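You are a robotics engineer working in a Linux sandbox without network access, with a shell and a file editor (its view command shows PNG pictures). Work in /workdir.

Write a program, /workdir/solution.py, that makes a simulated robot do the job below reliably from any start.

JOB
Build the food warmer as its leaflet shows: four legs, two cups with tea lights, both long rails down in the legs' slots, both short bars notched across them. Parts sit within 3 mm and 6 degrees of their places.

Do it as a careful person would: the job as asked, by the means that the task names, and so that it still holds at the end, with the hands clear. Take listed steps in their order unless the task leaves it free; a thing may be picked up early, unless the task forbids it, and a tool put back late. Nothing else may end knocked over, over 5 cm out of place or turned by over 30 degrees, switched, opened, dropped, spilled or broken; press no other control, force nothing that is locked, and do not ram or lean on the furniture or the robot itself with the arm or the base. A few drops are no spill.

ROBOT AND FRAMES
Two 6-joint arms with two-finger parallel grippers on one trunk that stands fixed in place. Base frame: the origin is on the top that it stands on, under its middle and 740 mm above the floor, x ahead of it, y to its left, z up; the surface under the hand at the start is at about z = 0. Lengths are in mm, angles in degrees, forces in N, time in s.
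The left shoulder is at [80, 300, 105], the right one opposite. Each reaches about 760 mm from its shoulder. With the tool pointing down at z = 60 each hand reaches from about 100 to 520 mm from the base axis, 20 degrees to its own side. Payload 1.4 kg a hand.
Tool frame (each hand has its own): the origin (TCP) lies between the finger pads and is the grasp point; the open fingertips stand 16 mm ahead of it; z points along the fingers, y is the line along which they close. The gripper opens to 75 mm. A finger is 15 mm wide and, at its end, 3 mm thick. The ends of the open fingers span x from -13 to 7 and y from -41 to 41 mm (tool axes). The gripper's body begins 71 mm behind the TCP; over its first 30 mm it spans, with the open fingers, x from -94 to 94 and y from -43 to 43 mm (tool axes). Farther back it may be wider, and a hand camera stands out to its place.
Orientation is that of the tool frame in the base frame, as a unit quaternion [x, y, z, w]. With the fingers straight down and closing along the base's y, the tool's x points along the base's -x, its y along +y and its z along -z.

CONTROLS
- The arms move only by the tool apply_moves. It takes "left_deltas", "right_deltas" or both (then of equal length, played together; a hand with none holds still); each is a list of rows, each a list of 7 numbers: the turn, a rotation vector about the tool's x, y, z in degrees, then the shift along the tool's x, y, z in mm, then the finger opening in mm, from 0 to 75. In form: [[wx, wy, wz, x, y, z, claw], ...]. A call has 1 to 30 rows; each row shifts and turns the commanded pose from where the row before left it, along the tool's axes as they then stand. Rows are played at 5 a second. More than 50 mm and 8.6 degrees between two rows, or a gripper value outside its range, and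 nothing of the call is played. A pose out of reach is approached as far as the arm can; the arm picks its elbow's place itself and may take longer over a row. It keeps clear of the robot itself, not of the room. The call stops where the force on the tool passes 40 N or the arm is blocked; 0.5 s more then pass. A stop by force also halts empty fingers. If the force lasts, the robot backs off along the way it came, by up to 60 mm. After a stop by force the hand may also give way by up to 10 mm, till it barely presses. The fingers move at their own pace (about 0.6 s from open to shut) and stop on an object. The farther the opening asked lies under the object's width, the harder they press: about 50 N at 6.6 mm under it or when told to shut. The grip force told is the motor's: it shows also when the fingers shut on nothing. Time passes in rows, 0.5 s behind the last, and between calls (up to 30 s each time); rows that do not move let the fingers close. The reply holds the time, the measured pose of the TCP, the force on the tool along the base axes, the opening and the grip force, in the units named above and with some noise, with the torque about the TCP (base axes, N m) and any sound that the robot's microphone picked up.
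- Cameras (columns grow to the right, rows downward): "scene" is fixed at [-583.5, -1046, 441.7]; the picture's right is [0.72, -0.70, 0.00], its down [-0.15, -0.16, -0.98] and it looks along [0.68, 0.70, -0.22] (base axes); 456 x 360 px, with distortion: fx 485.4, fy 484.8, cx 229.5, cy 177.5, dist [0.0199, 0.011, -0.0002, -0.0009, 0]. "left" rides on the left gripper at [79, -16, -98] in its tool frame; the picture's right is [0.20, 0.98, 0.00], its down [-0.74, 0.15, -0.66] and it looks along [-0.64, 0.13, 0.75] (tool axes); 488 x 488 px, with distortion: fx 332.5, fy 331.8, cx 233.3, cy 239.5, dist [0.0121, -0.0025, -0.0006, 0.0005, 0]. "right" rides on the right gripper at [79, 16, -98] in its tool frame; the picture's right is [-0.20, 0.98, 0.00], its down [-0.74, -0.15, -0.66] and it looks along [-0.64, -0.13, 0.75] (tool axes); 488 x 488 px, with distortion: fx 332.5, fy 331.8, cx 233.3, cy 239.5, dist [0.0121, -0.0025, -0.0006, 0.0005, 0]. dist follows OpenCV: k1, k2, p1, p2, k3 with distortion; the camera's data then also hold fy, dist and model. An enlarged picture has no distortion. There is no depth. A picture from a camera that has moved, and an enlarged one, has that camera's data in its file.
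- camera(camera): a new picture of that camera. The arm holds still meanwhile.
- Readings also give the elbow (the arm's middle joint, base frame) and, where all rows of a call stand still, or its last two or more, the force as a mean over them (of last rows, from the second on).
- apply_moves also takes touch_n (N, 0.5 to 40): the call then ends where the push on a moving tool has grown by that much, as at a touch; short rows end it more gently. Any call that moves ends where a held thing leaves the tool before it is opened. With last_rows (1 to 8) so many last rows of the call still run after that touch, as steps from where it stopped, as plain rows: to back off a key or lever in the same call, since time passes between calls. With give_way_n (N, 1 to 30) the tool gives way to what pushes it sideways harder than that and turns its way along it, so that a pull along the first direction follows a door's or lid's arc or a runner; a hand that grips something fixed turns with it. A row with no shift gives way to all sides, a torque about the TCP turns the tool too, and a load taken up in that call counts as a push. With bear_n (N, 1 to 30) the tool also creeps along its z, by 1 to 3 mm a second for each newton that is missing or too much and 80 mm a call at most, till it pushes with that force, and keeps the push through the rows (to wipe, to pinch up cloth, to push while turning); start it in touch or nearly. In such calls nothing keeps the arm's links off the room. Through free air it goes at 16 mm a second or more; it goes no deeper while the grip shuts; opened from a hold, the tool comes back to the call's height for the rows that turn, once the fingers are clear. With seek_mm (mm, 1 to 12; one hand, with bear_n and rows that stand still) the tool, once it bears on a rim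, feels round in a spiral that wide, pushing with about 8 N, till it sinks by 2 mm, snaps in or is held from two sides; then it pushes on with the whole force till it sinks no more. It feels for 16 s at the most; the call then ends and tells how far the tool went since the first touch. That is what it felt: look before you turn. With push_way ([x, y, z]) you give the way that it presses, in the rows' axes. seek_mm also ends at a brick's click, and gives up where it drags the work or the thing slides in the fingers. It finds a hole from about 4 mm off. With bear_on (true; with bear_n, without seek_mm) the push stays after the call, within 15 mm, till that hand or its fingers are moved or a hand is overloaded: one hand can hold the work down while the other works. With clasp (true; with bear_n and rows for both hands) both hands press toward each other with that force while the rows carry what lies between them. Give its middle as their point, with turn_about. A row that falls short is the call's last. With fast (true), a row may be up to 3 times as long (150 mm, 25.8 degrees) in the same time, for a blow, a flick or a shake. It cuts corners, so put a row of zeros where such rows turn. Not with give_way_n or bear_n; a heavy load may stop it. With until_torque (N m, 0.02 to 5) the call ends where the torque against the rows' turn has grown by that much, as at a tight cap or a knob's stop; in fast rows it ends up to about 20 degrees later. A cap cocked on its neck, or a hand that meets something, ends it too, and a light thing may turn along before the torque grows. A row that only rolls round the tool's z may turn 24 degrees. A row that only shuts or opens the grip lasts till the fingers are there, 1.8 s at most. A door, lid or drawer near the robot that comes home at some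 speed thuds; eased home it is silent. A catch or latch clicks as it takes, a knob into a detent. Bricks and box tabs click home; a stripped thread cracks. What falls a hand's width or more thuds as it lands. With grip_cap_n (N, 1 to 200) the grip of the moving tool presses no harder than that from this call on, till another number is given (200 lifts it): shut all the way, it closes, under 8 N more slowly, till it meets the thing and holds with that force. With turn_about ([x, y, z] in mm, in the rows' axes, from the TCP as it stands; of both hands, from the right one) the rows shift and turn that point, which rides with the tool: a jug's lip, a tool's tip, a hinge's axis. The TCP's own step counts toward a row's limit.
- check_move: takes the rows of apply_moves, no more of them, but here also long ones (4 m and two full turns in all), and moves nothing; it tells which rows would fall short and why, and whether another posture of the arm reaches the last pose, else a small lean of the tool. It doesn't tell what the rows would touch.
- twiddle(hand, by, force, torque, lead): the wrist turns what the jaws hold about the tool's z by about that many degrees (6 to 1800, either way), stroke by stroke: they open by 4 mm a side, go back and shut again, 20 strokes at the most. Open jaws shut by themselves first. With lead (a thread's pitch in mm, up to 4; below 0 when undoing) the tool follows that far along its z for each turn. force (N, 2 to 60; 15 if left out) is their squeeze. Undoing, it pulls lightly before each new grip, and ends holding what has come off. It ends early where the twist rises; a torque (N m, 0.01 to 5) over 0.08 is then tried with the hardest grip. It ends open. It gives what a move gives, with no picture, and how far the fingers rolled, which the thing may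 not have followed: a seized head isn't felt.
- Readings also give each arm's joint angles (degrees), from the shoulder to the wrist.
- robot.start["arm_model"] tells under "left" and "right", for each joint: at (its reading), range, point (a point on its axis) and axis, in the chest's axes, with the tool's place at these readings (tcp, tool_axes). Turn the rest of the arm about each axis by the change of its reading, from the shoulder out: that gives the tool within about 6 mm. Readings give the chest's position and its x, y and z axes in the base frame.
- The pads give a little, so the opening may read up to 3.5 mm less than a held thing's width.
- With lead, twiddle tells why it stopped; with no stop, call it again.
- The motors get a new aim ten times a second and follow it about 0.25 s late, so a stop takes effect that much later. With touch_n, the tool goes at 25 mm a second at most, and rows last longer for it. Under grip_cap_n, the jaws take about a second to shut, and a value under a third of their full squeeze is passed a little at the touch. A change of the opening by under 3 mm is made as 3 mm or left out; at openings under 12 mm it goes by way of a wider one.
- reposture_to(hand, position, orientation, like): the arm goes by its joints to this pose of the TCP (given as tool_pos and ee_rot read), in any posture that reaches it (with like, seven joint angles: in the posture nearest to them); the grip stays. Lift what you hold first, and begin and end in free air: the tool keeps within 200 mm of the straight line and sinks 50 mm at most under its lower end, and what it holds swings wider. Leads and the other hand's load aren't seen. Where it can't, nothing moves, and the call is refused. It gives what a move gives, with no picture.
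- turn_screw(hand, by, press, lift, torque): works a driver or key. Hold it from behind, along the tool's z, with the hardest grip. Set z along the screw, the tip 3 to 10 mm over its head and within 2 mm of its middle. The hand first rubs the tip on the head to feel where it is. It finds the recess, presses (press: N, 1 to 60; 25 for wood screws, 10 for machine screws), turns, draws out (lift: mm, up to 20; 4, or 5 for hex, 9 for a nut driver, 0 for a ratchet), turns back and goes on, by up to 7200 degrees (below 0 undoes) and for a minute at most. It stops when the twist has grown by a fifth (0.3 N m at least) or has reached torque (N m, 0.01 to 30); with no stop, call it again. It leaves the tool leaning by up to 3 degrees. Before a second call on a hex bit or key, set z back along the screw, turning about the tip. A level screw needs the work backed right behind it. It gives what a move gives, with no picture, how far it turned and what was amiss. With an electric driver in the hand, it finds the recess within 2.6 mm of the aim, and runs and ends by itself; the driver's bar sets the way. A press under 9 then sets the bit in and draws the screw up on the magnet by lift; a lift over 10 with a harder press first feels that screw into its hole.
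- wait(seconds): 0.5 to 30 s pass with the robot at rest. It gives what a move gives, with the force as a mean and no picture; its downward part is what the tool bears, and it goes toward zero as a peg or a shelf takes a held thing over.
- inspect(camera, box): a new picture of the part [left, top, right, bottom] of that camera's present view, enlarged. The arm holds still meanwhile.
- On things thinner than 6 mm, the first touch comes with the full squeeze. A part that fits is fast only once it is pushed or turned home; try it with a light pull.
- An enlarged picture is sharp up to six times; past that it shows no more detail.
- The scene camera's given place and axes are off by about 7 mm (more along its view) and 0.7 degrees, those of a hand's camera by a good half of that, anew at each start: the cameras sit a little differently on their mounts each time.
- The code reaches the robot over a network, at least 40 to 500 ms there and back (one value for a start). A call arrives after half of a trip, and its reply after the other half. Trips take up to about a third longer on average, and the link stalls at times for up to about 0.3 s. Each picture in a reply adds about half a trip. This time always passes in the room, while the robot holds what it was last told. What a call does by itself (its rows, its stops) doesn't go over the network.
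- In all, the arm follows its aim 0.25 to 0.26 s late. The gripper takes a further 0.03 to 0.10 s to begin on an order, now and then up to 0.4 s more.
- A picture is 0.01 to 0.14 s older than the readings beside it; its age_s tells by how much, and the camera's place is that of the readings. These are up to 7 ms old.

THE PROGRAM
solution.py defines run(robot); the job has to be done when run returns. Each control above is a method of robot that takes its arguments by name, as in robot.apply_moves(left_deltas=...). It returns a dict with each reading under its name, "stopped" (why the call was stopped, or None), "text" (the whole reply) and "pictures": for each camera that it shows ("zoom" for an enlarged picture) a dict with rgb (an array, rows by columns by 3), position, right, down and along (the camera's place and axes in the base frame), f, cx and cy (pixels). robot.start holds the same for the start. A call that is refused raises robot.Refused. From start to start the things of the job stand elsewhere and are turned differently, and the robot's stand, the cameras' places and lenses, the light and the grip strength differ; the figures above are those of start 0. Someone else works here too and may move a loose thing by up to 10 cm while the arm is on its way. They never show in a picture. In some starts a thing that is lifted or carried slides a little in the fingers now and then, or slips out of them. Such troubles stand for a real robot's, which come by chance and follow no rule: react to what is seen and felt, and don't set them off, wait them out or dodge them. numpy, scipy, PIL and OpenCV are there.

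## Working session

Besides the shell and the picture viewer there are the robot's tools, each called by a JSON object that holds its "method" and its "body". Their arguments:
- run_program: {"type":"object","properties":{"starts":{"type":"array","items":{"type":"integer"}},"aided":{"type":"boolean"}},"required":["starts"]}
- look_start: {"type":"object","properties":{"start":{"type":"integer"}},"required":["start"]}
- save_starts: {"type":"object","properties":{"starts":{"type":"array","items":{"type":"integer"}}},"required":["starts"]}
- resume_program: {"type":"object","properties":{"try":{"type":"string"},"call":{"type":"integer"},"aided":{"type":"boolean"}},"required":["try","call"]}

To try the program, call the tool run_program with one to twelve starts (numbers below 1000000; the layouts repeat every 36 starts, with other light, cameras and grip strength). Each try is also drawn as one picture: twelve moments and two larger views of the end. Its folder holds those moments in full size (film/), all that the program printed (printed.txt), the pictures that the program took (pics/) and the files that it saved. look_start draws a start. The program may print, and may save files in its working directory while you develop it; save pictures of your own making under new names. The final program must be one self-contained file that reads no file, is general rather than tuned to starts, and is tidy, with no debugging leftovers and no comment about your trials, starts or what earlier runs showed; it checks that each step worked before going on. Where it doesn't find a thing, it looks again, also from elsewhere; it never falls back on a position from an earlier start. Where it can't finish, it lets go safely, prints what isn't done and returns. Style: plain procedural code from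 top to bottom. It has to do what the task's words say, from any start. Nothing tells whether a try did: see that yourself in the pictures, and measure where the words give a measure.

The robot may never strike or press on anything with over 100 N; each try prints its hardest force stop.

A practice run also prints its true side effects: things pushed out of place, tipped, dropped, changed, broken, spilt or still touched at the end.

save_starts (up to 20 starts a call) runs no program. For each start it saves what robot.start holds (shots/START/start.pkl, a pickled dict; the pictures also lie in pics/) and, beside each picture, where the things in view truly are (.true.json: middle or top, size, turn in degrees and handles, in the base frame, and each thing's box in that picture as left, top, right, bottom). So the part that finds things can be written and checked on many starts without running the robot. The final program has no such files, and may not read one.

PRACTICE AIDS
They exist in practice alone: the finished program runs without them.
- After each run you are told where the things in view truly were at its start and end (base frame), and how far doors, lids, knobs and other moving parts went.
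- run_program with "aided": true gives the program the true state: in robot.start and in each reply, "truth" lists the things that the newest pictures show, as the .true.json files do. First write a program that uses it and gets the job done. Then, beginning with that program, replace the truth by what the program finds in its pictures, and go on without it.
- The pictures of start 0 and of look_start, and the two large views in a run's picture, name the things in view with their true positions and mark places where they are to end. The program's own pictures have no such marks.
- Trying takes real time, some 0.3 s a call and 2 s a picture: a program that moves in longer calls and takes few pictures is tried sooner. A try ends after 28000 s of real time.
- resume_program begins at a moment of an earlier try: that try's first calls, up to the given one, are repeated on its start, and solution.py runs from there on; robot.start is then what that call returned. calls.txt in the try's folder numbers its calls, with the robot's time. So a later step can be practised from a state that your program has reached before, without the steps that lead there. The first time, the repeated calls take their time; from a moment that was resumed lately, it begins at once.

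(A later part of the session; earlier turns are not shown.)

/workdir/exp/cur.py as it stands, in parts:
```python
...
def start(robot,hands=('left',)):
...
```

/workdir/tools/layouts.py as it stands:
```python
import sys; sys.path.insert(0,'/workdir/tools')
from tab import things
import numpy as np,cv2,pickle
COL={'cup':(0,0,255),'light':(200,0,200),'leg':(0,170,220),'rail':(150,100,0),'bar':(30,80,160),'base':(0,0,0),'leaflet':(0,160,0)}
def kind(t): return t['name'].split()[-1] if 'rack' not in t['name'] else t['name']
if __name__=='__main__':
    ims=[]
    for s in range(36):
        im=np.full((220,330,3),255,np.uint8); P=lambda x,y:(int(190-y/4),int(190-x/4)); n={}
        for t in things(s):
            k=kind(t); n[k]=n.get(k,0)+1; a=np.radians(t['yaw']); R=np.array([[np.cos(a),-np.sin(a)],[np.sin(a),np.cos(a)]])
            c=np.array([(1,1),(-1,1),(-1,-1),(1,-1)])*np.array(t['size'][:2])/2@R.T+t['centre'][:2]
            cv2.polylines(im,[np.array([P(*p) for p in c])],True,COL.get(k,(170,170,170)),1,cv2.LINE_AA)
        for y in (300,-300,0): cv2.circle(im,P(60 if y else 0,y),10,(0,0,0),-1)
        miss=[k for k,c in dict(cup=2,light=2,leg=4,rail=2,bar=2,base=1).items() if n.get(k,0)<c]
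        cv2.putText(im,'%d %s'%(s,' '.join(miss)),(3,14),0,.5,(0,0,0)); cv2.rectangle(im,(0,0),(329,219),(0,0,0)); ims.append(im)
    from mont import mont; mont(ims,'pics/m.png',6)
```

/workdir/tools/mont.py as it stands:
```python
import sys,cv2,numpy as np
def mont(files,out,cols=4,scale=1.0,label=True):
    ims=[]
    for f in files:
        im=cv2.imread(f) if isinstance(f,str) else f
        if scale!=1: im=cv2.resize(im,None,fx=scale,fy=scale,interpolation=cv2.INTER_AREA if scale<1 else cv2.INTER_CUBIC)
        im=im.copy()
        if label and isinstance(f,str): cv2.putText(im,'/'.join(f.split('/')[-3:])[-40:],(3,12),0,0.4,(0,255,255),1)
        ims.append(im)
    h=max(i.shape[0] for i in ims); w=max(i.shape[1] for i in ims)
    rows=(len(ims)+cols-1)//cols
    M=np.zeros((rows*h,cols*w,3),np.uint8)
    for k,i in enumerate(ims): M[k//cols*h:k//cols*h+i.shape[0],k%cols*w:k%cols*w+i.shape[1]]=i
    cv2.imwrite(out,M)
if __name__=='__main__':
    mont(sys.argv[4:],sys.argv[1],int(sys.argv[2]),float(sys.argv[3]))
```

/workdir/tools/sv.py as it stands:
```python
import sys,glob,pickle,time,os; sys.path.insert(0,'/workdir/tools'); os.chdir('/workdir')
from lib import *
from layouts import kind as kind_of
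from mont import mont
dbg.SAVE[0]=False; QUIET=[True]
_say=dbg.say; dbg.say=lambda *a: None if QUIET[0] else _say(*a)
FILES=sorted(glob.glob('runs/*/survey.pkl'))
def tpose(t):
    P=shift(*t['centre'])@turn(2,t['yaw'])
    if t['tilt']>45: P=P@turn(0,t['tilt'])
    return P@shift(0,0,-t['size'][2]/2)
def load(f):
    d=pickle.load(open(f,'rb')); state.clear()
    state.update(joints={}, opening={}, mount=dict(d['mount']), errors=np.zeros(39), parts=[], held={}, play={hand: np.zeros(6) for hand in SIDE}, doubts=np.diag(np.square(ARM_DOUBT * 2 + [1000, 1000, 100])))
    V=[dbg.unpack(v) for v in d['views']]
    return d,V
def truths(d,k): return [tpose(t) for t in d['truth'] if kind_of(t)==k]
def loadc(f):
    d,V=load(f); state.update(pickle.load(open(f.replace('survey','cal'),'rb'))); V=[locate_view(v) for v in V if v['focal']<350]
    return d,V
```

```bash
cd /workdir && cat tools/dbg.py tools/ed.py tools/build.py tools/lg.sh tools/gm.py; ls tools exp runs | head -150
```

```text
import numpy as np, cv2, pickle, os, time
np.set_printoptions(precision=2,suppress=True,linewidth=170)
G={}; LOG=[]; N=[0]; T0=time.time(); CALLS=[0]; SAVE=[True]
def attach(g): G.clear(); G['g']=g
def say(*a):
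    s=' '.join(('%.2f'%x if isinstance(x,(float,np.floating)) else str(x)) for x in a)
    if SAVE[0]:
        with open('dbg.txt','a') as f: f.write('[%3d %4.0fs] %s\n'%(CALLS[0],time.time()-T0,s))
    else: print(s)
def noted(r):
    st=G['g']['state']
    if 'aim' in st:
        LOG.append(dict(call=CALLS[0],aim={k:np.array(v) for k,v in st['aim'].items()},q=dict(st['joints']),r={k:v for k,v in r.items() if k not in('pictures','arm_model','truth')}))
def overlay(v,shape,pose,bl,im=None,col=(0,255,0),step=5):
    g=G['g']
    if im is None: im=v['rgb'][:,:,::-1].copy()
    P,D=g['edge_points'](v,shape,pose,bl,step)
    for u in g['pixels'](v,g['at'](pose,P)): cv2.circle(im,(int(u[0]*16),int(u[1]*16)),8,col,-1,cv2.LINE_AA,4)
    return im
def fitted(views,shape,res,blockers,guess,cov=None):
    g=G['g']; N[0]+=1; kind=([k for k,s in g['SHAPES'].items() if s is shape]+['warmer' if len(shape[0])>100 else 'fingers'])[0]
    say('fit',N[0],kind,'share',res[2],'off',g['untwist'](np.linalg.inv(guess)@res[0]),'sd',np.sqrt(np.diag(res[1])))
    if not SAVE[0]: return
    os.makedirs('fits',exist_ok=True)
    for i,(v,b) in enumerate(zip(views,blockers)):
        im=overlay(v,shape,res[0],b); cv2.putText(im,'%d %s %.2f'%(N[0],kind,res[2]),(4,482),0,0.5,(0,255,255),1)
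        cv2.imwrite('fits/%03d_%d_%s.jpg'%(N[0],i,kind),im,[1,88])
    pickle.dump(dict(views=[pack(v) for v in views],kind=kind,shape=shape,res=res,blockers=blockers,guess=guess,cov=cov),open('fits/%03d.pkl'%N[0],'wb'))
def pack(v):
    d={k:x for k,x in v.items() if k not in('image','maps','rgb','labels')}; d['png']=cv2.imencode('.png',v['rgb'])[1]; return d
def unpack(d):
    v=dict(d); v['rgb']=cv2.imdecode(d['png'],1); return v
class Wrap:
    def __init__(s,r): s.r=r; s.start=r.start; s.Refused=r.Refused; s.truth=r.start.get('truth'); seen_truth(s.truth)
    def __getattr__(s,k):
        f=getattr(s.r,k)
        def call(**kw):
            CALLS[0]+=1; r=f(**kw)
            if 'truth' in r and r.get('pictures'): s.truth=r['truth']; seen_truth(s.truth)
            return r
        return call
def save(): pickle.dump(dict(log=LOG,led=LED),open('log.pkl','wb'))

LED=[]; TRUTH=[]
def led(hand,path,moving,way,free):
    st=G['g']['state']; LED.append(dict(call=CALLS[0],hand=hand,start=path[0],end=path[-1],n=len(path),moving=moving,way=way,free=free,aim=st['aim'][hand],q=st['joints'][hand],play=st['play'][hand],sag=st['sag'][hand],drag=st['drag'][hand]))
def kind_of(t): return t['name'].split()[-1] if 'rack' not in t['name'] else t['name']
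def seen_truth(T):
    for t in T or []:
        TRUTH[:]=[o for o in TRUTH if not(o['name']==t['name'] and np.linalg.norm(np.subtract(o['centre'],t['centre']))<3)]+[t]
def off(kind,P):
    g=G['g']; T=[t for t in TRUTH if kind_of(t)==kind]; m=g['middle'](kind,P)
    if not T: return '%s %s y%.0f t%.0f'%(kind,m.round(),g['yaw_of'](P),g['tilt_of'](P))
    t=min(T,key=lambda t:np.linalg.norm(m-t['centre']))
    return '%s(%.0f,%.0f) e%s y%.0f t%.0f'%(kind,*m[:2],(m-t['centre']).round(),0 if kind in('cup','light') else (g['yaw_of'](P)-t['yaw']+90)%180-90,g['tilt_of'](P))
def parts():
    g=G['g']; say('PARTS',*[off(p['kind'],g['pose_of'](p)) for p in g['state']['parts']],'base',g['state']['errors'][36:])
def keep(views):
    st=G['g']['state']; say('fixtures',*[np.linalg.inv(b[0])[:3,3] for b in st['fixtures']]); say('errors',st['errors'][:18],st['errors'][18:36])
    if SAVE[0]: pickle.dump(dict(views=[pack(v) for v in views],truth=TRUTH,state={k:v for k,v in st.items() if k not in('robot','reply')}),open('surveyed.pkl','wb'))
def checkpoint():
    st=G['g']['state']
    if not SAVE[0]: return
    os.makedirs('ck',exist_ok=True); say('CK',CALLS[0],'placed',len(G['g']['on_warmer']()),'held',[(h,p['kind']) for h,p in st['held'].items()])
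    pickle.dump(dict(state={k:v for k,v in st.items() if k!='robot'},truth=TRUTH,calls=CALLS[0],n=N[0]),open('ck/%04d.pkl'%CALLS[0],'wb'))
def restore(robot,f):
    d=pickle.load(open(f,'rb')); st=G['g']['state']; st.clear(); st.update(d['state'],robot=robot); TRUTH[:]=d['truth']; CALLS[0]=d['calls']; N[0]=d['n']
def sub(f,a,b):
    f='/workdir/src/'+f+'.py'; s=open(f).read(); assert s.count(a)==1,(f,s.count(a),a); open(f,'w').write(s.replace(a,b))
def func(f,name,new):
    import re
    f='/workdir/src/'+f+'.py'; s=open(f).read()
    m=re.search(r'^def %s\(.*?(?=^\S|\Z)'%name,s,re.S|re.M); assert m,(f,name)
    tail='\n\n\n' if m.end()<len(s) else '\n'
    open(f,'w').write(s[:m.start()]+(new.strip('\n')+tail if new.strip() else '')+s[m.end():])
import sys,glob,re
final='final' in sys.argv
src=''.join(open(f).read() for f in sorted(glob.glob('/workdir/src/[a-z]_*.py')))
if final:
    src=''.join(l for l in src.splitlines(True) if '#DBG' not in l)
    open('/workdir/solution.py','w').write(src)
else:
    lib=src+"\nimport sys; sys.path.insert(0,'/workdir/tools')\nimport dbg; dbg.attach(globals())\n"
    open('/workdir/tools/lib.py','w').write(lib)
    exp=open(sys.argv[1]).read() if len(sys.argv)>1 else ''
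    open('/workdir/solution.py','w').write(lib+exp+"""
_run=run
def run(robot):
    try: _run(dbg.Wrap(robot))
    finally: dbg.save()
""")
#!/bin/bash
# lg.sh RUNDIR [pattern]
grep -v candidate /workdir/runs/$1/dbg.txt | sed 's/ sd \[.*//; s/np.float64//g' | grep -E "${2:-.}" | cut -c1-${3:-140}
import sys,glob,cv2; sys.path.insert(0,'/workdir/tools')
from mont import mont
ims=[]; d=None
for a in sys.argv[2:]:
    if '_' in a: d=a; continue
    n,_,i=a.partition('.'); ims+=[cv2.imread(f) for f in sorted(glob.glob('/workdir/runs/%s/fits/%03d_%s_*.jpg'%(d,int(n),i or '*')))]
mont(ims,'/workdir/pics/m.png',int(sys.argv[1]))
exp:
common.py
cur.py
e1b.py
e2.py
e3.py
s1.py
t1.py

runs:
002_start1
004_start4
005_start0
006_start0
007_start0
008_start0
009_start0
009_start37
010_start0
011_start0
012_start29
013_start0
014_start0
015_start0
015_start1
015_start2
016_start0
016_start22
016_start4
017_start22
018_start103
018_start104
018_start107
018_start72
018_start73
018_start76
018_start78
018_start85
018_start86
018_start91
018_start93
018_start98
019_start0
019_start22
019_start26
019_start32
019_start4
019_start6
020_start0
020_start10
020_start3
020_start7
021_start0
021_start10
021_start3
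021_start7

tools:
__pycache__
b1.py
b2.py
b3.py
b4.py
b5.py
build.py
cal1.py
cal2.py
dbg.py
dev.py
ed.py
eng.py
fing.py
fm.py
fr3.py
fr4.py
fr5.py
fric.py
fric2.py
geo1.py
geo2.py
geo3.py
gm.py
kin.py
layouts.py
lg.sh
lib.py
mont.py
pl.py
shp.py
shp2.py
surv.py
surv2.py
surv3.py
sv.py
sv1.py
sv2.py
sv3.py
sv4.py
sv5.py
tab.py
zm.py
```

```bash
cd /workdir && cat tools/b1.py tools/b4.py tools/b5.py tools/zm.py; df -h . | tail -1; du -sh runs
```

```text
from sv import *
import re
def loadfit(d,n):
    f=pickle.load(open(f'runs/{d}/fits/{n:03d}.pkl','rb')); V=[dbg.unpack(v) for v in f['views']]
    f['others']=f['blockers'][0][len(V[0]['gripper']):]; f['n']=n; f['V']=sorted(V,key=lambda v:v['focal']); return f
if __name__=='__main__':
  for d in ['021_start0','021_start7','021_start10','021_start3']:
    for l in open(f'runs/{d}/dbg.txt'):
        m=re.search(r'fit (\d+) warmer share (\S+)',l)
        if m and float(m[2])<0.5:
            f=loadfit(d,int(m[1])); t=time.time()
            cov=doubt((3,3,2,.6,.6,.6),inv(f['guess'])@f['V'][0]['tool'])
            P,_,sh=fit(f['V'],f['shape'],[f['guess']],cov,f['others'])
            print(d,m[1],len(f['V']),m[2],'%.2f'%sh,untwist(inv(f['guess']@twist(np.zeros(6)))@P),untwist(inv(f['V'][0]['tool'])@P@inv(f['guess'])@f['V'][0]['tool']),'%.1fs'%(time.time()-t))
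from b1 import *
from scipy.optimize import least_squares
def leg(zb,zs,zc,cx,cy,sl,w=8.87,ci=None):
    E=square(w,zb)+square(w,zs); S=[box((-w,-w,zb),(w,w,zs))]
    for a,b in CORNERS: E+=edge((a*w,b*w,zb),(a*w,b*w,zc))+edge((a*w,b*sl,zs),(a*w,b*sl,zc))
    for s in (1,-1):
        lo=[(a*w,s*(w if b>0 else sl),zc) for a,b in CORNERS]; hi=[(a*(9-cx),s*(9-cx if b>0 else sl+cy),88) for a,b in CORNERS]
        E+=loop(lo)+loop(hi); S.append(hull(lo+hi+[(x,y,zs) for x,y,_ in lo]))
    return np.array(E),S
def solve(D,make,x0,rounds=(4,3,2,1.5,1,1),free=None):
    x=np.array(x0,float); n=len(x); poses=[d['P'] for d in D]
    for w in rounds:
        sh=make(*x); obs=[]
        for d,P in zip(D,poses):
            v=d['v']; eye=at(inv(P),v['pose'][:3,3]); E=sh[0]
            L=norm(pixels(v,at(P,E[:,:3]))-pixels(v,at(P,E[:,3:6])),axis=1); c=np.clip(L/5,0,60).astype(int); idx=np.repeat(np.arange(len(E)),c); t=(np.arange(len(idx))-np.repeat(np.cumsum(c)-c,c)+.5)/np.repeat(c,c)
            p=E[idx,:3]+(E[idx,3:6]-E[idx,:3])*t[:,None]; k=in_sight(v,at(P,p),d['B'])&~hidden(p,eye,sh[1],-.15); idx,t,p=idx[k],t[k],p[k]
            uv,nr,_=edge_geometry(v,p,unit(E[idx,3:6]-E[idx,:3]),P); off,st=edges_across(v,uv,nr,int(3*w+1))
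            vt=st*np.exp(-.5*(off/w)**2); k=vt.argmax(1); i=np.arange(len(k)); obs.append((idx,t,uv+nr*off[i,k][:,None],nr,vt[i,k]))
        def res(y):
            E=make(*y[:n])[0]; out=[]
            for j,(d,P,(idx,t,uv,nr,wt)) in enumerate(zip(D,poses,obs)):
                tw=y[n+6*j:n+6*j+6]; p=E[idx,:3]+(E[idx,3:6]-E[idx,:3])*t[:,None]; Q=P@twist(tw)
                out+=[((pixels(d['v'],at(Q,p))-uv)*nr).sum(1)*wt, untwist(inv(d['P'])@Q)/d['sd']]
            return np.concatenate(out+[(y[:n]-x0)*.5])
        sp=np.zeros((len(res(np.r_[x,np.zeros(6*len(D))])),n+6*len(D)),bool); sp[:,:n]=1; r0=0
        for j,o in enumerate(obs): m=len(o[0])+6; sp[r0:r0+m,n+6*j:n+6*j+6]=1; r0+=m
        r=least_squares(res,np.r_[x,np.zeros(6*len(D))],loss='cauchy',f_scale=w/2,max_nfev=8,jac_sparsity=sp,diff_step=None); x=r.x[:n]; poses=[P@twist(r.x[n+6*j:n+6*j+6]) for j,P in enumerate(poses)]
        print(w,x,'%.3f'%np.mean([o[4].mean() for o in obs]))
    return x,poses
def checks(kind,tag='CHECK',pat='021_*'):
    out=[]
    for d in sorted(glob.glob('runs/'+pat)):
        d=d[5:]; L=open(f'runs/{d}/dbg.txt').read().split('\n')
        for i,l in enumerate(L):
            if f'{tag} {kind}' in l:
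                fs=[re.search(r'fit (\d+) (\w+) share (\S+)',x) for x in L[i-4:i]]; fs=[m for m in fs if m]
                a=[m for m in fs if m[2]==kind][-1]; b=max([m for m in fs if m[2]=='warmer' and int(m[1])>int(a[1])],key=lambda m:float(m[3]))
                if tag=='PASSED' and float(l.split('height')[1].split()[0])>3: continue
                if float(a[3])>.6: out.append((d,loadfit(d,int(a[1])),loadfit(d,int(b[1]))))
    return out
def seat_near(kind,base,P):
    return min((base@p@s for k,p in PLACES if k==kind for s in SYMMETRY[kind]),key=lambda Q:norm(untwist(inv(Q)@P)))
if __name__=='__main__':
    D=[]
    for d,a,b in checks('leg'):
        v=a['V'][1]; v['image']=smooth(v); D.append(dict(v=v,B=v['gripper']+a['others'],P=seat_near('leg',b['res'][0],a['res'][0]),sd=np.array([.6,.6,.15,.3,.3,1])))
    print(len(D)); x,P=solve(D,leg,[2,74,86.8,1.2,1.2,3.75,8.87],(6,5,4,3,2,1.5,1,1))
    print(np.array([untwist(inv(d['P'])@p) for d,p in zip(D,P)]))
    mont([dbg.overlay(d['v'],leg(*x),p,d['B']) for d,p in zip(D,P)][:12],'pics/m.png',4)
from b4 import *
def same(V): return [dict(v,pose=V[0]['pose'],gripper=V[0]['gripper']) for v in V]
print('CHECK free')
for d,a,b in checks('leg'):
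    S=seat_near('leg',b['res'][0],a['res'][0]); P,_,sh=fit(a['V'],SHAPES['leg'],[S@shift(1,-1,1)],doubt((3,3,3,2,2,2)),a['others'])
    print(d,'%.2f'%sh,untwist(inv(S)@P))
print('held')
for d,a,b in checks('leg','PASSED'):
    S=seat_near('leg',b['res'][0],a['res'][0]); T=inv(a['V'][0]['tool'])@S
    n=[int(f[-7:-4]) for f in sorted(glob.glob(f'runs/{d}/fits/*.pkl')) if 0]
    P,_,sh=fit(same(a['V']),SHAPES['leg'],[S@shift(1,-1,1)],doubt((3,3,3,2,2,2)),a['others'])
    h=loadfit(d,a['n']-2); h=h if h['kind']=='leg' else loadfit(d,a['n']-3)
    if h['kind']!='leg': h=loadfit(d,a['n']-4)
    S2=h['V'][0]['tool']@T; Q,_,sh2=fit(same(h['V']),SHAPES['leg'],[S2@shift(1,-1,1)],doubt((3,3,3,2,2,2)),h['others'])
    print(d,'%.2f'%sh,untwist(inv(S)@P),'hover %.2f'%sh2,untwist(inv(S2)@Q),'old',untwist(inv(S2)@h['res'][0])[:3])
import sys,pickle,cv2,numpy as np; sys.path.insert(0,'/workdir/tools')
from sv import *
def crop(d,n,x0,y0,w,h,k=4,gamma=.7,over=None,i=0):
    f=pickle.load(open(f'runs/{d}/fits/{n:03d}.pkl','rb')); v=dbg.unpack(f['views'][i])
    im=v['rgb'][y0:y0+h,x0:x0+w,::-1]; im=(255*(im/255.)**gamma).astype(np.uint8); im=cv2.resize(im,None,fx=k,fy=k,interpolation=cv2.INTER_CUBIC)
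    if over:
        P,D=edge_points(v,f['shape'],f['res'][0],f['blockers'][i],4)
        for u in (pixels(v,at(f['res'][0],P))-(x0,y0)+.5)*k-.5: cv2.circle(im,(int(u[0]),int(u[1])),1,(0,255,0),-1)
    return im
if __name__=='__main__':
    a=[crop('021_start0',247,160,270,160,180),crop('021_start3',225,160,300,160,180),crop('021_start3',225,180,20,160,180)]
    b=[crop('021_start0',247,160,270,160,180,over=1),crop('021_start3',225,160,300,160,180,over=1),crop('021_start3',225,180,20,160,180,over=1)]
    cv2.imwrite('pics/m.png',np.vstack([np.hstack(a),np.hstack(b)]))
/dev/vda        252G  4.2G   78G   6% /
2.6G	runs
```

```bash
cd /workdir && for d in 021_start0 021_start3 021_start7 021_start10; do echo == $d; tools/lg.sh $d "TROUBLE|CHECK|PASSED|gripped" 130 | sed 's/  */ /g' | head -60; done | cut -c1-110
```

```text
== 021_start0
[ 91 153s] gripped cup 45.80 24.10
[142 215s] PASSED cup 6.10 height 5.14 [ 1.12 0.37 5.14 -0.74 -1.07 4.62]
[167 242s] PASSED cup 6.10 height 0.55 [-0.85 0.13 0.55 -0.04 -0.11 -0.11]
[173 248s] CHECK cup 0.72 [-0.52 -0.29 0.77 0.14 -0.04 -0.08]
[182 258s] gripped cup 45.80 24.50
[188 269s] TROUBLE the base is no longer where it was
[227 322s] PASSED cup 6.10 height 0.61 [ 0.15 0.4 0.61 -0.11 -0.36 -0.16]
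[233 329s] CHECK cup 0.75 [ 0.11 0.64 0.59 0.14 -0.07 -0. ]
[243 340s] gripped light 37.20 13.10
[261 363s] PASSED light 15 height 3.60 [ 1.17 0.45 3.6 -0.12 -0.48 0.1 ]
[267 371s] CHECK light 0.79 [ 0.72 1.68 0.03 0.38 -0.29 -0.03]
[278 383s] gripped light 37.00 12.00
[293 407s] PASSED light 15 height 0.86 [ 0.55 -0.69 0.86 0.39 -0.47 -0.23]
[299 414s] CHECK light 0.76 [ 0.42 -0.52 0.25 0.22 -0.21 -0.13]
[310 428s] gripped leg 17.60 50.50
[349 472s] PASSED leg 22 height 0.28 [ 1.12 -0.21 0.15 0.1 -1.05 -0.32]
[355 478s] CHECK leg 0.79 [-0.06 -0.42 -0.25 -0.14 0.27 -0.17]
[366 489s] gripped leg 17.60 50.40
[372 500s] TROUBLE the base is no longer where it was
[415 558s] PASSED leg 22 height 0.88 [-0.66 0.15 0.88 -0.27 0.01 0.03]
[421 565s] CHECK leg 0.77 [ 0.16 0.3 0.32 -0.04 -0.4 0.55]
[431 577s] gripped leg 17.60 49.90
[452 600s] PASSED leg 22 height 0.37 [-0.11 1.94 0.33 0.65 0.34 -0.67]
[458 607s] CHECK leg 0.70 [ 0.12 2.41 -4.37 -0.14 -0.01 -0.41]
[458 607s] TROUBLE a leg does not sit in its place
[473 620s] gripped leg 17.60 49.50
[550 689s] PASSED leg 22 height 0.11 [-0.18 0.38 0.08 0.26 -0.26 0.11]
[556 695s] CHECK leg 0.75 [-0.42 0.78 -0.89 0.49 0.02 0.25]
[572 708s] gripped leg 17.60 49.80
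[596 735s] PASSED leg 22 height -0.35 [-0.25 2.57 -0.38 0.81 -0.29 -0.77]
[602 742s] CHECK leg 0.72 [-0.27 2.74 -3.57 0.49 0.31 0.97]
[602 742s] TROUBLE a leg does not sit in its place
[614 754s] gripped leg 17.60 50.00
[648 788s] PASSED leg 22 height 0.44 [ 2.76 0.74 0.21 0.63 -1.83 0.49]
[654 794s] CHECK leg 0.70 [ 2.07 0.64 -3.78 0.02 0.44 -0.54]
[654 794s] TROUBLE a leg does not sit in its place
[666 805s] gripped leg 17.60 49.40
[703 841s] PASSED leg 22 height 0.39 [ 2.58 0.33 0.17 0.32 -1.74 0.22]
[709 847s] CHECK leg 0.68 [ 1.82 0.19 -2.3 -0.17 -0.14 -0.5 ]
[721 859s] gripped rail 5.70 50.40
[743 891s] PASSED rail 14 height 0.68 [ 1.56 0.63 -0.28 -0.21 -0.61 0.13]
[749 898s] CHECK rail 0.72 [ 0.76 0.9 -2.42 -0.05 -0.82 -0.49]
[749 898s] TROUBLE a rail does not sit in its place
[761 909s] gripped rail 5.20 50.20
[767 916s] TROUBLE the base is no longer where it was
[830 981s] PASSED rail 14 height 1.66 [1.63 0.71 0.86 0.27 0.51 0.11]
[836 987s] CHECK rail 0.78 [-0.35 0.32 -0.21 0.17 0.11 -0.07]
[851 1002s] gripped rail 5.70 50.00
[897 1052s] PASSED rail 14 height -0.06 [ 1.07 -0.34 -0.88 0.08 0.52 -0.28]
[903 1058s] CHECK rail 0.79 [ 0.17 1.94 -0.02 4.1 -0.47 -0.16]
[921 1078s] gripped bar 5.70 50.20
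[927 1089s] TROUBLE the base is no longer where it was
== 021_start3
[ 95 164s] gripped cup 46.00 23.00
[120 199s] PASSED cup 6.10 height 0.54 [ 0.15 0.25 0.54 0.09 -0.15 -0.32]
[126 207s] CHECK cup 0.72 [ 0.16 0.53 0.65 0.09 -0.04 0.29]
[134 217s] gripped cup 46.00 22.70
[160 255s] PASSED cup 6.10 height 0.44 [0.49 0.7 0.44 0.13 0.24 0.63]
[166 263s] CHECK cup 0.77 [0.11 0.94 0.49 0.14 0.04 0.21]
[177 276s] gripped light 36.80 11.20
[204 313s] PASSED light 15 height 3.52 [ 1.39 0.18 3.52 -0.2 -0.1 -0.3 ]
[210 321s] CHECK light 0.78 [ 0.95 1.14 0.21 0.32 -0.16 -0.21]
[219 332s] gripped light 36.80 14.70
[248 374s] PASSED light 15 height 2.12 [-0.83 -0.27 2.12 -0.16 0.23 -0.26]
[254 384s] CHECK light 0.78 [-1.74 0.31 1.43 -0.57 0.47 -0.19]
[269 403s] gripped leg 17.70 59.00
[299 448s] PASSED leg 22 height 0.10 [ 0.33 0.37 0.07 0.22 -0.24 -0.04]
[305 456s] CHECK leg 0.70 [ 1.38 0.49 -0.67 -0.23 -0.56 -0.27]
[315 469s] gripped leg 17.70 59.40
[351 512s] PASSED leg 22 height -0.32 [ 2.1 0.68 -0.51 0.19 -1.5 0.17]
[357 519s] CHECK leg 0.72 [ 0.55 0.23 -0.23 0.13 -0.16 -0.19]
[368 531s] gripped leg 17.70 59.00
[448 619s] PASSED leg 22 height 19.82 [-1.25 0.59 19.76 2.26 -0.49 -0.79]
[476 647s] PASSED leg 22 height 19.97 [-0.4 0.94 19.89 2.27 -0.63 -0.48]
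[537 706s] PASSED leg 22 height 20.13 [-1.25 1.03 20.05 2.31 -0.61 -0.04]
[604 771s] PASSED leg 22 height 20.16 [-1.14 0.22 20.08 2.33 -0.66 -0.39]
[682 844s] PASSED leg 22 height 19.90 [-0.64 0.31 19.85 1.7 0.33 -1. ]
[736 899s] PASSED leg 22 height 18.84 [-0.53 -0.51 18.83 -0.04 -0.11 -0.65]
[742 906s] CHECK leg 0.50 [-2.4 0.46 -0.11 -1.24 2.57 -0.7 ]
[752 916s] gripped leg 17.70 59.10
[780 948s] PASSED leg 22 height -0.06 [-0.76 0.89 -0.08 0.77 0.17 -0.13]
[786 956s] CHECK leg 0.77 [-0.39 0.89 -0.7 0.52 0.12 0.05]
[801 972s] gripped rail 5.50 58.70
[824 1000s] PASSED rail 14 height -0.99 [ 0.85 -0.46 -2.52 0.93 0.98 0.25]
[830 1007s] CHECK rail 0.77 [ 2.68 2.35 0.93 4.3 -0.33 0.17]
[830 1007s] TROUBLE a rail does not sit in its place
[842 1017s] gripped rail 5.50 58.80
[863 1044s] PASSED rail 14 height -0.30 [ 0.41 -0.19 -0.83 -0.05 0.34 -0.23]
[869 1051s] CHECK rail 0.77 [ 2.29 0.49 0.67 0.06 -0.34 -0.44]
[902 1077s] gripped rail 5.50 58.50
[974 1156s] PASSED rail 14 height -0.96 [-1.49 0.48 -2.21 0.02 0.8 0.03]
[980 1163s] CHECK rail 0.49 [ 0.65 -6.06 -4.59 0.74 -1.48 4.66]
[980 1163s] TROUBLE a rail does not sit in its place
[991 1174s] gripped rail 5.30 59.00
[1041 1226s] PASSED rail 14 height -1.22 [-0.19 -0.74 -3.12 0.19 1.22 -0.14]
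[1047 1233s] CHECK rail 0.62 [ 0.31 1.77 -0.79 1.63 -1.98 -0.85]
[1047 1233s] TROUBLE a rail does not sit in its place
[1060 1246s] gripped rail 5.30 59.40
[1138 1329s] PASSED rail 14 height 3.98 [-2.66 -0.24 -4.03 -0.03 5.13 -0.27]
[1156 1350s] PASSED rail 4 height 0.22 [-0.7 0.19 -0.68 0.7 0.57 -0.08]
[1162 1356s] CHECK rail 0.53 [ 0.91 -1.76 -6.11 0.53 -1.93 1.95]
[1162 1356s] TROUBLE a rail does not sit in its place
[1172 1366s] gripped rail 5.30 59.60
[1243 1435s] PASSED rail 14 height -0.64 [-1.77 0.35 -1.84 0.25 0.77 -0.09]
[1249 1442s] CHECK rail 0.51 [ 1. -2.54 -3.36 0.6 -1.01 1.96]
[1249 1442s] TROUBLE a rail does not sit in its place
[1264 1455s] gripped rail 5.30 58.80
[1335 1528s] PASSED rail 14 height -0.84 [-0.87 0.33 -3.85 0.1 1.93 -0.08]
[1341 1536s] CHECK rail 0.51 [ 0.83 -2.2 -3.44 0.71 -0.45 1.82]
[1341 1536s] TROUBLE a rail does not sit in its place
[1352 1548s] gripped rail 5.30 58.80
[1421 1619s] PASSED rail 14 height 3.64 [-2.96 -0.14 -3.2 0.39 4.38 -0.16]
[1441 1646s] PASSED rail 4 height -1.66 [ 0.82 0.13 -2.87 1.02 0.77 0.13]
== 021_start7
[ 87 153s] TROUBLE a cup is no longer where it was
[107 186s] gripped cup 45.60 21.80
[138 232s] PASSED cup 6.10 height 1.32 [-0.96 -0.56 1.32 0.39 -0.46 -0.18]
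[144 240s] CHECK cup 0.70 [-0.72 0.01 0.52 -0.12 -0.09 0.13]
[156 257s] gripped cup 45.60 21.60
[180 298s] PASSED cup 6.10 height 6.47 [-0.24 0.43 6.47 -0.83 0.04 1.57]
[191 314s] PASSED cup 6.10 height 3.69 [-0.7 -0.2 3.69 0.4 0.1 -2.36]
[197 321s] CHECK cup 0.75 [ 0.07 0.42 0.32 -0.2 0.11 -0.11]
[207 333s] gripped light 36.70 14.40
[226 362s] PASSED light 15 height 0.63 [ 0.63 -0.99 0.63 -0.09 -0.26 0.14]
[232 369s] CHECK light 0.83 [-1. 0.55 0.32 0.05 0.03 -0.07]
[246 386s] gripped light 37.00 15.40
[269 418s] PASSED light 15 height 1.28 [ 0.03 -0.52 1.28 -0.09 0.21 -0.12]
[275 425s] CHECK light 0.82 [-1.11 0.48 0.33 0.06 -0.07 -0.23]
[289 441s] gripped leg 17.80 57.40
[315 480s] PASSED leg 22 height 0.14 [ 0.59 0.01 0.06 0.26 -0.64 0.11]
[321 487s] CHECK leg 0.77 [-0.7 0.33 -0.64 -0.01 0.72 -0.39]
[332 500s] gripped leg 17.80 57.10
[375 553s] PASSED leg 22 height -1.53 [-0.58 3.06 -1.62 1.04 0.69 0.1 ]
[381 561s] CHECK leg 0.73 [-0.16 -1.58 -3.58 0.44 -0.06 0.41]
[381 561s] TROUBLE a leg does not sit in its place
[398 580s] gripped leg 17.80 56.70
[434 622s] PASSED leg 22 height -0.08 [-0.59 0.76 -0.09 0.51 0.12 0.11]
[440 629s] CHECK leg 0.77 [ 0.2 1.44 -1.64 1.18 -0.07 0.33]
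[448 639s] gripped leg 17.80 57.10
[460 660s] TROUBLE something is in the way of the left hand
[483 689s] TROUBLE something is in the way of the left hand
[497 707s] TROUBLE something is in the way of the left hand
[511 724s] TROUBLE something is in the way of the left hand
[565 786s] TROUBLE something is in the way of the left hand
[568 797s] TROUBLE the left arm did not get through: stopped in row 21 (left hand): the arm was blocked; the c
== 021_start10
[ 95 158s] gripped cup 46.10 21.50
[167 242s] PASSED cup 6.10 height 0.69 [ 0.46 -0.31 0.69 -0.24 -0.55 0.12]
[173 248s] CHECK cup 0.80 [ 0.56 -0.37 0.69 0.01 0.02 -0. ]
[185 262s] gripped cup 45.60 21.70
[227 316s] PASSED cup 6.10 height 0.67 [-0.07 -0.14 0.67 -0.18 -0.13 -0.28]
[233 324s] CHECK cup 0.75 [ 0.29 0.03 0.47 0.17 -0.04 -0.03]
[246 336s] gripped light 37.10 14.60
[279 373s] PASSED light 15 height 2.25 [-1.03 -1.8 2.25 -0.28 -0.27 -0.29]
[285 381s] CHECK light 0.81 [ 0.22 -1.3 0.18 -0.23 0.41 -0.01]
[296 392s] gripped light 37.10 15.50
[319 424s] PASSED light 15 height 1.63 [ 0.13 0.46 1.63 0.12 -0.26 0.09]
[325 430s] CHECK light 0.81 [ 0.98 0.43 0.42 0.34 0.08 -0.02]
[337 444s] gripped leg 17.70 55.90
[369 482s] PASSED leg 22 height 0.17 [ 0.13 -0.04 0.14 -0.11 -0.25 0.38]
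[375 488s] CHECK leg 0.75 [-0.09 -0.24 0.4 0.1 -0.26 0. ]
[390 504s] gripped leg 17.70 55.80
[467 580s] PASSED leg 22 height -0.71 [ 1.74 0.27 -0.72 -0.47 0.12 -0.38]
[473 586s] CHECK leg 0.78 [-0.36 0.03 -0.15 -0.02 0.42 0.1 ]
[485 597s] gripped leg 17.70 55.60
[527 641s] PASSED leg 22 height -1.20 [-0.89 3.59 -1.22 1.66 0.18 -0.24]
[533 647s] CHECK leg 0.77 [ 0.73 -1.38 -2.8 0.74 0.1 -0.48]
[533 647s] TROUBLE a leg does not sit in its place
[544 658s] gripped leg 17.70 55.70
[562 678s] PASSED leg 22 height 1.78 [ 1.83 -0.25 1.56 0.08 -1.77 -0.7 ]
[568 684s] CHECK leg 0.73 [ 1.14 -0.41 -2.37 0.04 0.65 -0.4 ]
[580 695s] gripped leg 17.70 55.80
[649 759s] PASSED leg 22 height 1.02 [-0.57 1.24 1.01 -0.54 -0.05 -0.39]
[655 766s] CHECK leg 0.79 [ 0.72 -1.23 -2.79 0.68 0.03 -0.57]
[655 766s] TROUBLE a leg does not sit in its place
[664 776s] gripped leg 17.70 56.00
[698 809s] PASSED leg 22 height -0.12 [ 1.65 -0.09 -0.29 0.21 -1.36 -0.07]
[704 816s] CHECK leg 0.70 [ 1.23 -0.34 -1.38 0.08 0.2 -0.05]
[715 826s] gripped rail 5.80 56.20
[749 873s] PASSED rail 14 height 0.45 [ 0.58 0.09 0.22 -0.7 -0.15 -0.19]
[755 879s] CHECK rail 0.77 [ 5.19 -0.02 -3.37 -0.22 -0.76 0.03]
[755 879s] TROUBLE a rail does not sit in its place
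[767 891s] gripped rail 5.60 55.70
[788 915s] PASSED rail 14 height 3.07 [ 0.65 -0.1 2.34 -1.02 0.46 0.13]
[801 930s] PASSED rail 4 height -1.54 [ 1.63 0.66 -2.7 0.59 0.74 -0.04]
[807 936s] CHECK rail 0.79 [ 2.53 -0.45 -3.64 0.14 -0.86 -0.09]
[807 936s] TROUBLE a rail does not sit in its place
[820 946s] gripped rail 5.80 56.10
[846 976s] PASSED rail 14 height 1.06 [ 1.75 0.11 1.04 -0.69 0.01 0.18]
[852 981s] CHECK rail 0.79 [ 2.47 -0.54 -2.7 0.26 -0.55 0.4 ]
[852 981s] TROUBLE a rail does not sit in its place
[866 991s] gripped rail 5.60 55.80
[867 994s] TROUBLE the left arm did not get through: stopped in row 10 (left hand): the held thing left the to
[903 1027s] gripped rail 9.90 56.00
[906 1029s] TROUBLE the fingers missed a rail
[924 1047s] gripped rail 5.30 55.70
[936 1065s] TROUBLE something is in the way of the left hand
```

```bash
cd /workdir && ls runs/021_start0 && wc -l runs/021_start0/calls.txt && awk '{print $2,$3}' runs/021_start0/calls.txt | head -5; tail -3 runs/021_start0/calls.txt | cut -c1-200; python - <<'E'
import pickle,numpy as np
s=pickle.load(open('shots/0/start.pkl','rb')); p=s['pictures']['left']
print({k:v for k,v in p.items() if k!='rgb'}); print(s['left_tool_pos'],s['left_ee_rot'])
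E
```

```text
calls.txt
ck
dbg.txt
film
film.png
fits
log.pkl
pics
printed.txt
solution.py
surveyed.pkl
930 runs/021_start0/calls.txt
1.8 s
6.7 s
7.5 s
9.2 s
14.0 s
928 1158.0 s apply_moves
929 1163.2 s apply_moves
930 1164.1 s reposture_to
{'position': array([320.5, 277.9, 214.1]), 'right': array([-0.2083,  0.9779, -0.0222]), 'down': array([0.7339, 0.1712, 0.6574]), 'along': array([ 0.6466,  0.1207, -0.7532]), 'f': 332.5, 'cx': 233.3, 'cy': 239.5, 'fy': 331.8, 'dist': array([ 0.0121, -0.0025, -0.0006,  0.0005,  0.    ]), 'model': 'radial', 'age_s': 0.102}
[399.8, 291.9, 115.7] [-0.003, 1.0, -0.01, 0.003]
```

```bash
cd /workdir && tools/lg.sh 021_start3 . 150 | sed 's/  */ /g' | awk -F'[][ ]+' '$2>=368 && $2<=476' | cut -c1-120
```

```text
[368 531s] gripped leg 17.70 59.00
[369 534s] CK 369 placed 6 held [('left', 'leg')]
[369 534s] travel left gap 30 3 1 1 [-41.18 -1.07 14.71 68.36 5.69 -40.28]
[374 541s] fit 217 leg share 0.72 off [ 0.05 -0.99 1.99 -4.27 0.03 -0.32]
[374 541s] fit 218 warmer share 0.60 off [-2.7 -4. -0.91 -0.71 0.28 -0.04]
[388 556s] settle 13 [ 0.09 -0.14 -0.09 0.06 0.08 0.9 ]
[390 558s] fit 219 leg share 0.68 off [-0.05 0.34 -1.05 -2.62 -0.52 -0.54]
[390 558s] fit 220 warmer share 0.59 off [ 2.28 1.34 0.83 0.06 -0.07 0.21]
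[390 558s] hover [-6.16 -3.68 -0.83 -2.13 -0.25 -1.36]
[406 577s] settle 15 [-0.06 -0.83 -0.25 1.73 0.87 1.03]
[408 579s] fit 221 leg share 0.69 off [-0.12 0.64 -0.56 0.9 0.14 0.05]
[408 579s] fit 222 warmer share 0.59 off [ 1.61 0.66 1.02 0.02 -0.18 0.03]
[408 579s] hover [ 0.3 2.24 -0.02 -1.03 -0.82 -0.95]
[424 594s] settle 15 [-0.04 -0.26 0.16 1.12 0.96 0.27]
[426 596s] fit 223 leg share 0.69 off [ 0.01 -0.07 0.04 0.01 -0.03 0.05]
[426 596s] fit 224 warmer share 0.59 off [ 1.31 0.62 0.74 0. -0.16 0.13]
[426 596s] hover [-0.31 0.11 -0.05 -1.13 -0.96 -0.3 ]
[442 612s] settle 15 [ 0.05 -0.17 0.04 1.1 1.02 0.22]
[444 614s] fit 225 leg share 0.69 off [-0.04 0.02 0. -0.01 0.09 -0.07]
[444 614s] fit 226 warmer share 0.59 off [ 1.32 0.85 0.9 0.03 -0.13 0.12]
[444 614s] hover [-0.53 -0.27 -0.14 -1.11 -1. -0.28]
[445 615s] stroke [-1.04 -0.79 18.28 -2.22 -0.94 -0.46]
[446 617s] down [-0.98 -1.32 18.53 0.42 -0.57 -0.65]
[448 619s] fit 227 leg share 0.72 off [-0.14 0.83 0.98 1.72 0.24 -0.09]
[448 619s] fit 228 warmer share 0.57 off [ 1.1 -0.35 0.24 -0.09 0.03 0.17]
[448 619s] PASSED leg 22 height 19.82 [-1.25 0.59 19.76 2.26 -0.49 -0.79]
[452 624s] settle 2 [-0.12 -0.39 -0.2 -0.17 0.59 0.19]
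[454 625s] fit 229 leg share 0.70 off [ 0.14 -0.88 -0.93 -1.68 -0.24 0.08]
[454 626s] fit 230 warmer share 0.59 off [ 0.91 0.36 0.69 -0.07 -0.25 0.26]
[454 626s] hover [ 0.77 -1.61 -0.33 -0.87 -0.66 -0.22]
[470 640s] settle 15 [ 0.12 -0.44 0.02 0.73 0.62 -0.08]
[472 642s] fit 231 leg share 0.68 off [-0.02 -0.01 -0.05 -0.09 0.02 -0.05]
[472 642s] fit 232 warmer share 0.58 off [ 0.68 0.18 0.64 0.04 -0.18 -0.1 ]
[472 642s] hover [ 0.55 -0.13 -0.04 -0.86 -0.65 0.24]
[473 643s] stroke [-0.25 -0.46 19.34 -1.68 -0.55 0.48]
[474 645s] down [ 0.2 -0.67 18.87 0.37 -0.8 -0.04]
[476 647s] fit 233 leg share 0.71 off [-0.15 0.93 1. 1.8 0.25 -0.08]
[476 647s] fit 234 warmer share 0.56 off [ 0.67 -0.01 0.39 -0.07 -0.1 0.28]
[476 647s] PASSED leg 22 height 19.97 [-0.4 0.94 19.89 2.27 -0.63 -0.48]
```

```bash
cd /workdir && python tools/gm.py 3 021_start3 225 226.0 227 228.0
```

```text
(no output)
```

View /workdir/pics/m.png

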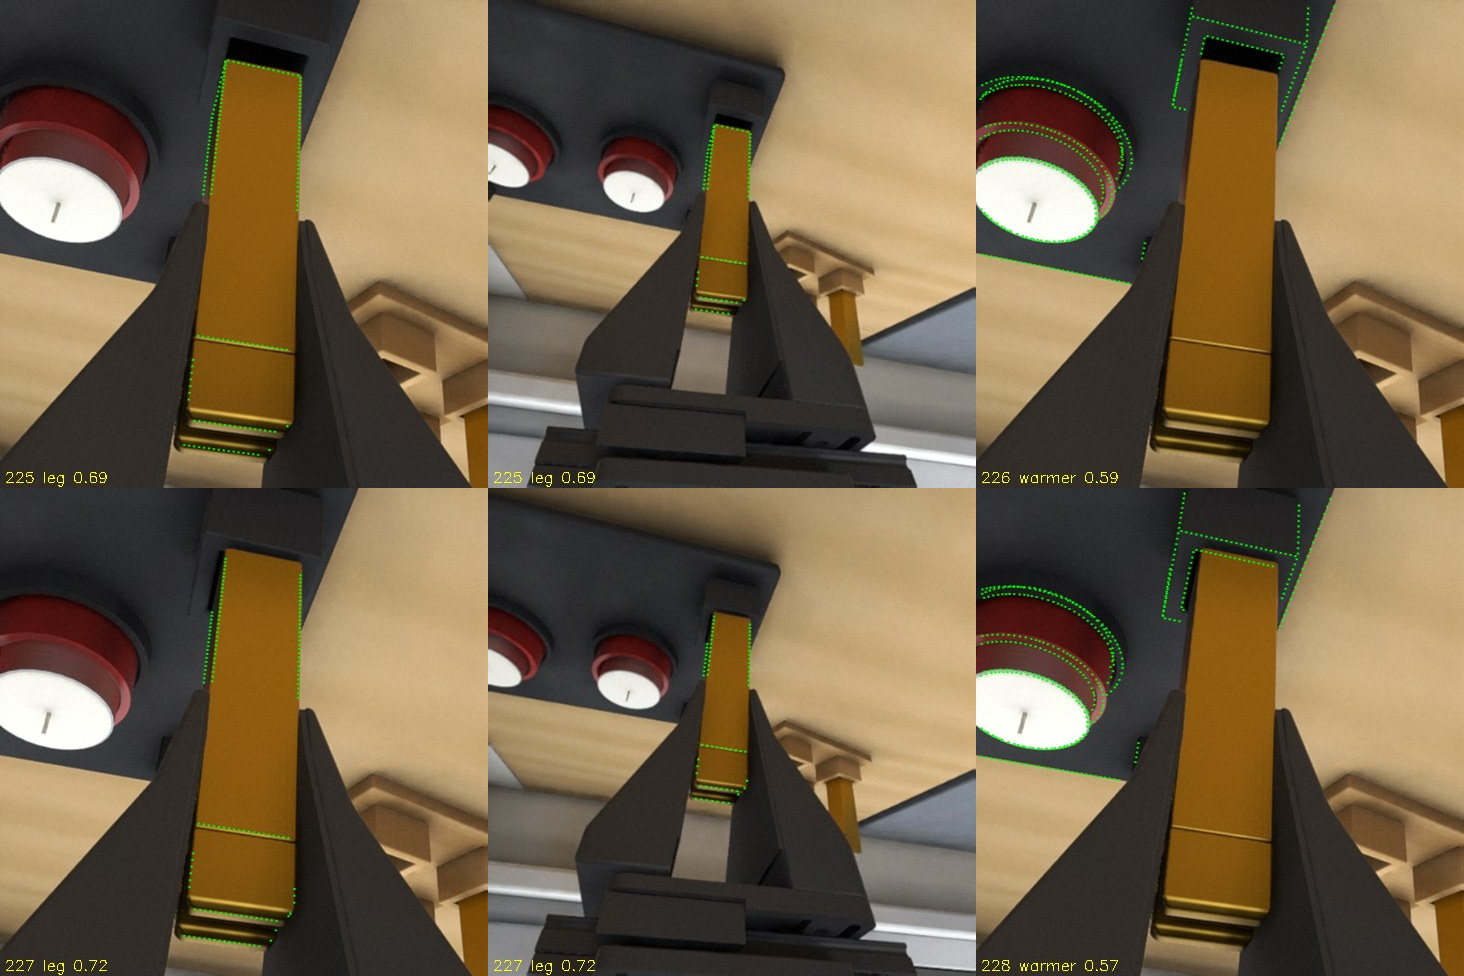

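```bash
cd /workdir && cat tools/sv.py | head -30; python - <<'E'
import json,glob
t=json.load(open(sorted(glob.glob('shots/0/pics/*scene.true.json'))[0]))
t=t if isinstance(t,list) else t.get('things',t)
for x in t[:30]:
    if any(k in x['name'] for k in('rail','bar')): print({k:v for k,v in x.items() if k!='box'})
E
grep -c . runs/021_start0/dbg.txt; for d in 0 3 10; do tools/lg.sh 021_start$d "fit .* (rail|bar) " 60 | awk '$0~/share 0\.[6789]/' | sed 's/  */ /g' | awk -F'fit ' '{split($2,a," "); printf "%s:%s:%s ",a[1],a[2],a[4]}' | cut -c1-1200; echo; done
```

```text
import sys,glob,pickle,time,os; sys.path.insert(0,'/workdir/tools'); os.chdir('/workdir')
from lib import *
from layouts import kind as kind_of
from mont import mont
dbg.SAVE[0]=False; QUIET=[True]
_say=dbg.say; dbg.say=lambda *a: None if QUIET[0] else _say(*a)
FILES=sorted(glob.glob('runs/*/survey.pkl'))
def tpose(t):
    P=shift(*t['centre'])@turn(2,t['yaw'])
    if t['tilt']>45: P=P@turn(0,t['tilt'])
    return P@shift(0,0,-t['size'][2]/2)
def load(f):
    d=pickle.load(open(f,'rb')); state.clear()
    state.update(joints={}, opening={}, mount=dict(d['mount']), errors=np.zeros(39), parts=[], held={}, play={hand: np.zeros(6) for hand in SIDE}, doubts=np.diag(np.square(ARM_DOUBT * 2 + [1000, 1000, 100])))
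    V=[dbg.unpack(v) for v in d['views']]
    return d,V
def truths(d,k): return [tpose(t) for t in d['truth'] if kind_of(t)==k]
def loadc(f):
    d,V=load(f); state.update(pickle.load(open(f.replace('survey','cal'),'rb'))); V=[locate_view(v) for v in V if v['focal']<350]
    return d,V
{'name': 'long steel rail', 'centre': [233.0, -299.0, 12.0], 'size': [224.0, 6.0, 24.0], 'yaw': -96.0, 'tilt': 0, 'foot_top_z': [0.0, 24.0]}
{'name': 'short copper bar', 'centre': [139.0, -109.0, 12.0], 'size': [160.0, 6.0, 24.0], 'yaw': -102.0, 'tilt': 0, 'foot_top_z': [0.0, 24.0]}
{'name': 'long steel rail', 'centre': [520.0, 27.0, 12.0], 'size': [224.0, 6.0, 24.0], 'yaw': -79.0, 'tilt': 0, 'foot_top_z': [0.0, 24.0]}
{'name': 'short copper bar', 'centre': [350.0, -273.0, 20.0], 'size': [160.0, 6.0, 24.0], 'yaw': -91.0, 'tilt': 0, 'foot_top_z': [8.0, 32.0]}
{'name': 'bar rack', 'centre': [370.0, -273.0, 9.0], 'size': [80.0, 160.0, 18.0], 'yaw': -91.0, 'tilt': 0, 'foot_top_z': [0.0, 18.0]}
759
78:rail:0.61 79:rail:0.76 80:rail:0.65 81:rail:0.69 82:rail:0.61 83:rail:0.64 99:bar:0.76 100:bar:0.73 101:bar:0.62 102:bar:0.69 103:bar:0.82 104:bar:0.74 315:rail:0.69 317:rail:0.72 319:rail:0.71 322:rail:0.70 325:rail:0.70 328:rail:0.75 331:rail:0.72 334:rail:0.74 335:rail:0.61 336:rail:0.76 338:rail:0.72 343:rail:0.71 346:rail:0.71 349:rail:0.72 352:rail:0.71 355:rail:0.72 358:rail:0.74 361:rail:0.78 363:rail:0.74 364:rail:0.76 365:rail:0.80 367:rail:0.83 370:rail:0.82 372:rail:0.81 374:rail:0.81 376:rail:0.83 378:rail:0.79 380:bar:0.71 382:bar:0.75 384:bar:0.76 

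72:rail:0.78 73:rail:0.61 74:rail:0.67 75:rail:0.72 76:rail:0.64 93:bar:0.71 94:bar:0.66 95:bar:0.68 101:bar:0.64 294:rail:0.79 295:rail:0.81 296:rail:0.72 297:rail:0.71 298:rail:0.79 301:rail:0.78 304:rail:0.80 307:rail:0.78 310:rail:0.77 313:rail:0.76 314:rail:0.79 315:rail:0.76 316:rail:0.74 317:rail:0.72 320:rail:0.72 323:rail:0.75 326:rail:0.75 329:rail:0.74 332:rail:0.77 335:rail:0.82 336:rail:0.76 337:rail:0.79 338:rail:0.80 339:rail:0.80 342:rail:0.73 345:rail:0.74 348:rail:0.75 351:rail:0.75 354:rail:0.77 363:rail:0.60 364:rail:0.67 367:rail:0.69 370:rail:0.69 373:rail:0.70 376:rail:0.66 379:rail:0.62 382:rail:0.65 383:rail:0.69 384:rail:0.68 385:rail:0.77 386:rail:0.76 389:rail:0.76 392:rail:0.76 395:rail:0.76 398:rail:0.75 401:rail:0.74 404:rail:0.74 407:rail:0.73 410:rail:0.73 416:rail:0.60 417:rail:0.61 418:rail:0.64 419:rail:0.64 420:rail:0.69 423:rail:0.73 426:rail:0.75 429:rail:0.75 432:rail:0.75 435:rail:0.77 444:rail:0.66 445:rail:0.78 448:rail:0.77 451:rail:0.77 454:rail:0.77 457:rail:0.77 460:rail:0.78 470:rail:0.66 473:rail:0.66 476:rail:0.76 479:rail:0.74 482:rail:0.75 485:rail:0.72 488:rail:0.75 491:rail:0.76 494:rail:0.73 500:rail:0.60 501:rail:0.60 502:rail

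75:rail:0.69 76:rail:0.71 77:rail:0.67 78:rail:0.73 79:rail:0.73 80:rail:0.76 96:bar:0.75 97:bar:0.85 98:bar:0.64 99:bar:0.77 100:bar:0.81 101:bar:0.80 112:bar:0.62 281:rail:0.71 282:rail:0.65 283:rail:0.67 284:rail:0.68 285:rail:0.67 288:rail:0.69 290:rail:0.68 292:rail:0.73 294:rail:0.77 296:rail:0.84 297:rail:0.77 298:rail:0.81 300:rail:0.81 303:rail:0.81 306:rail:0.81 308:rail:0.83 310:rail:0.82 312:rail:0.81 314:rail:0.84 316:rail:0.79 318:rail:0.82 319:rail:0.79 320:rail:0.81 321:rail:0.72 322:rail:0.81 325:rail:0.81 327:rail:0.83 329:rail:0.83 331:rail:0.82 333:rail:0.84 335:rail:0.79 337:rail:0.81 338:rail:0.79 339:rail:0.80 341:rail:0.68 342:rail:0.70 345:rail:0.61 355:rail:0.81 356:rail:0.79 357:rail:0.77 358:rail:0.77 359:rail:0.80 360:rail:0.80 361:rail:0.70 362:rail:0.70 
```

```bash
cd /workdir && python tools/gm.py 3 021_start0 317.0 370 378 384.0
```

```text
(no output)
```

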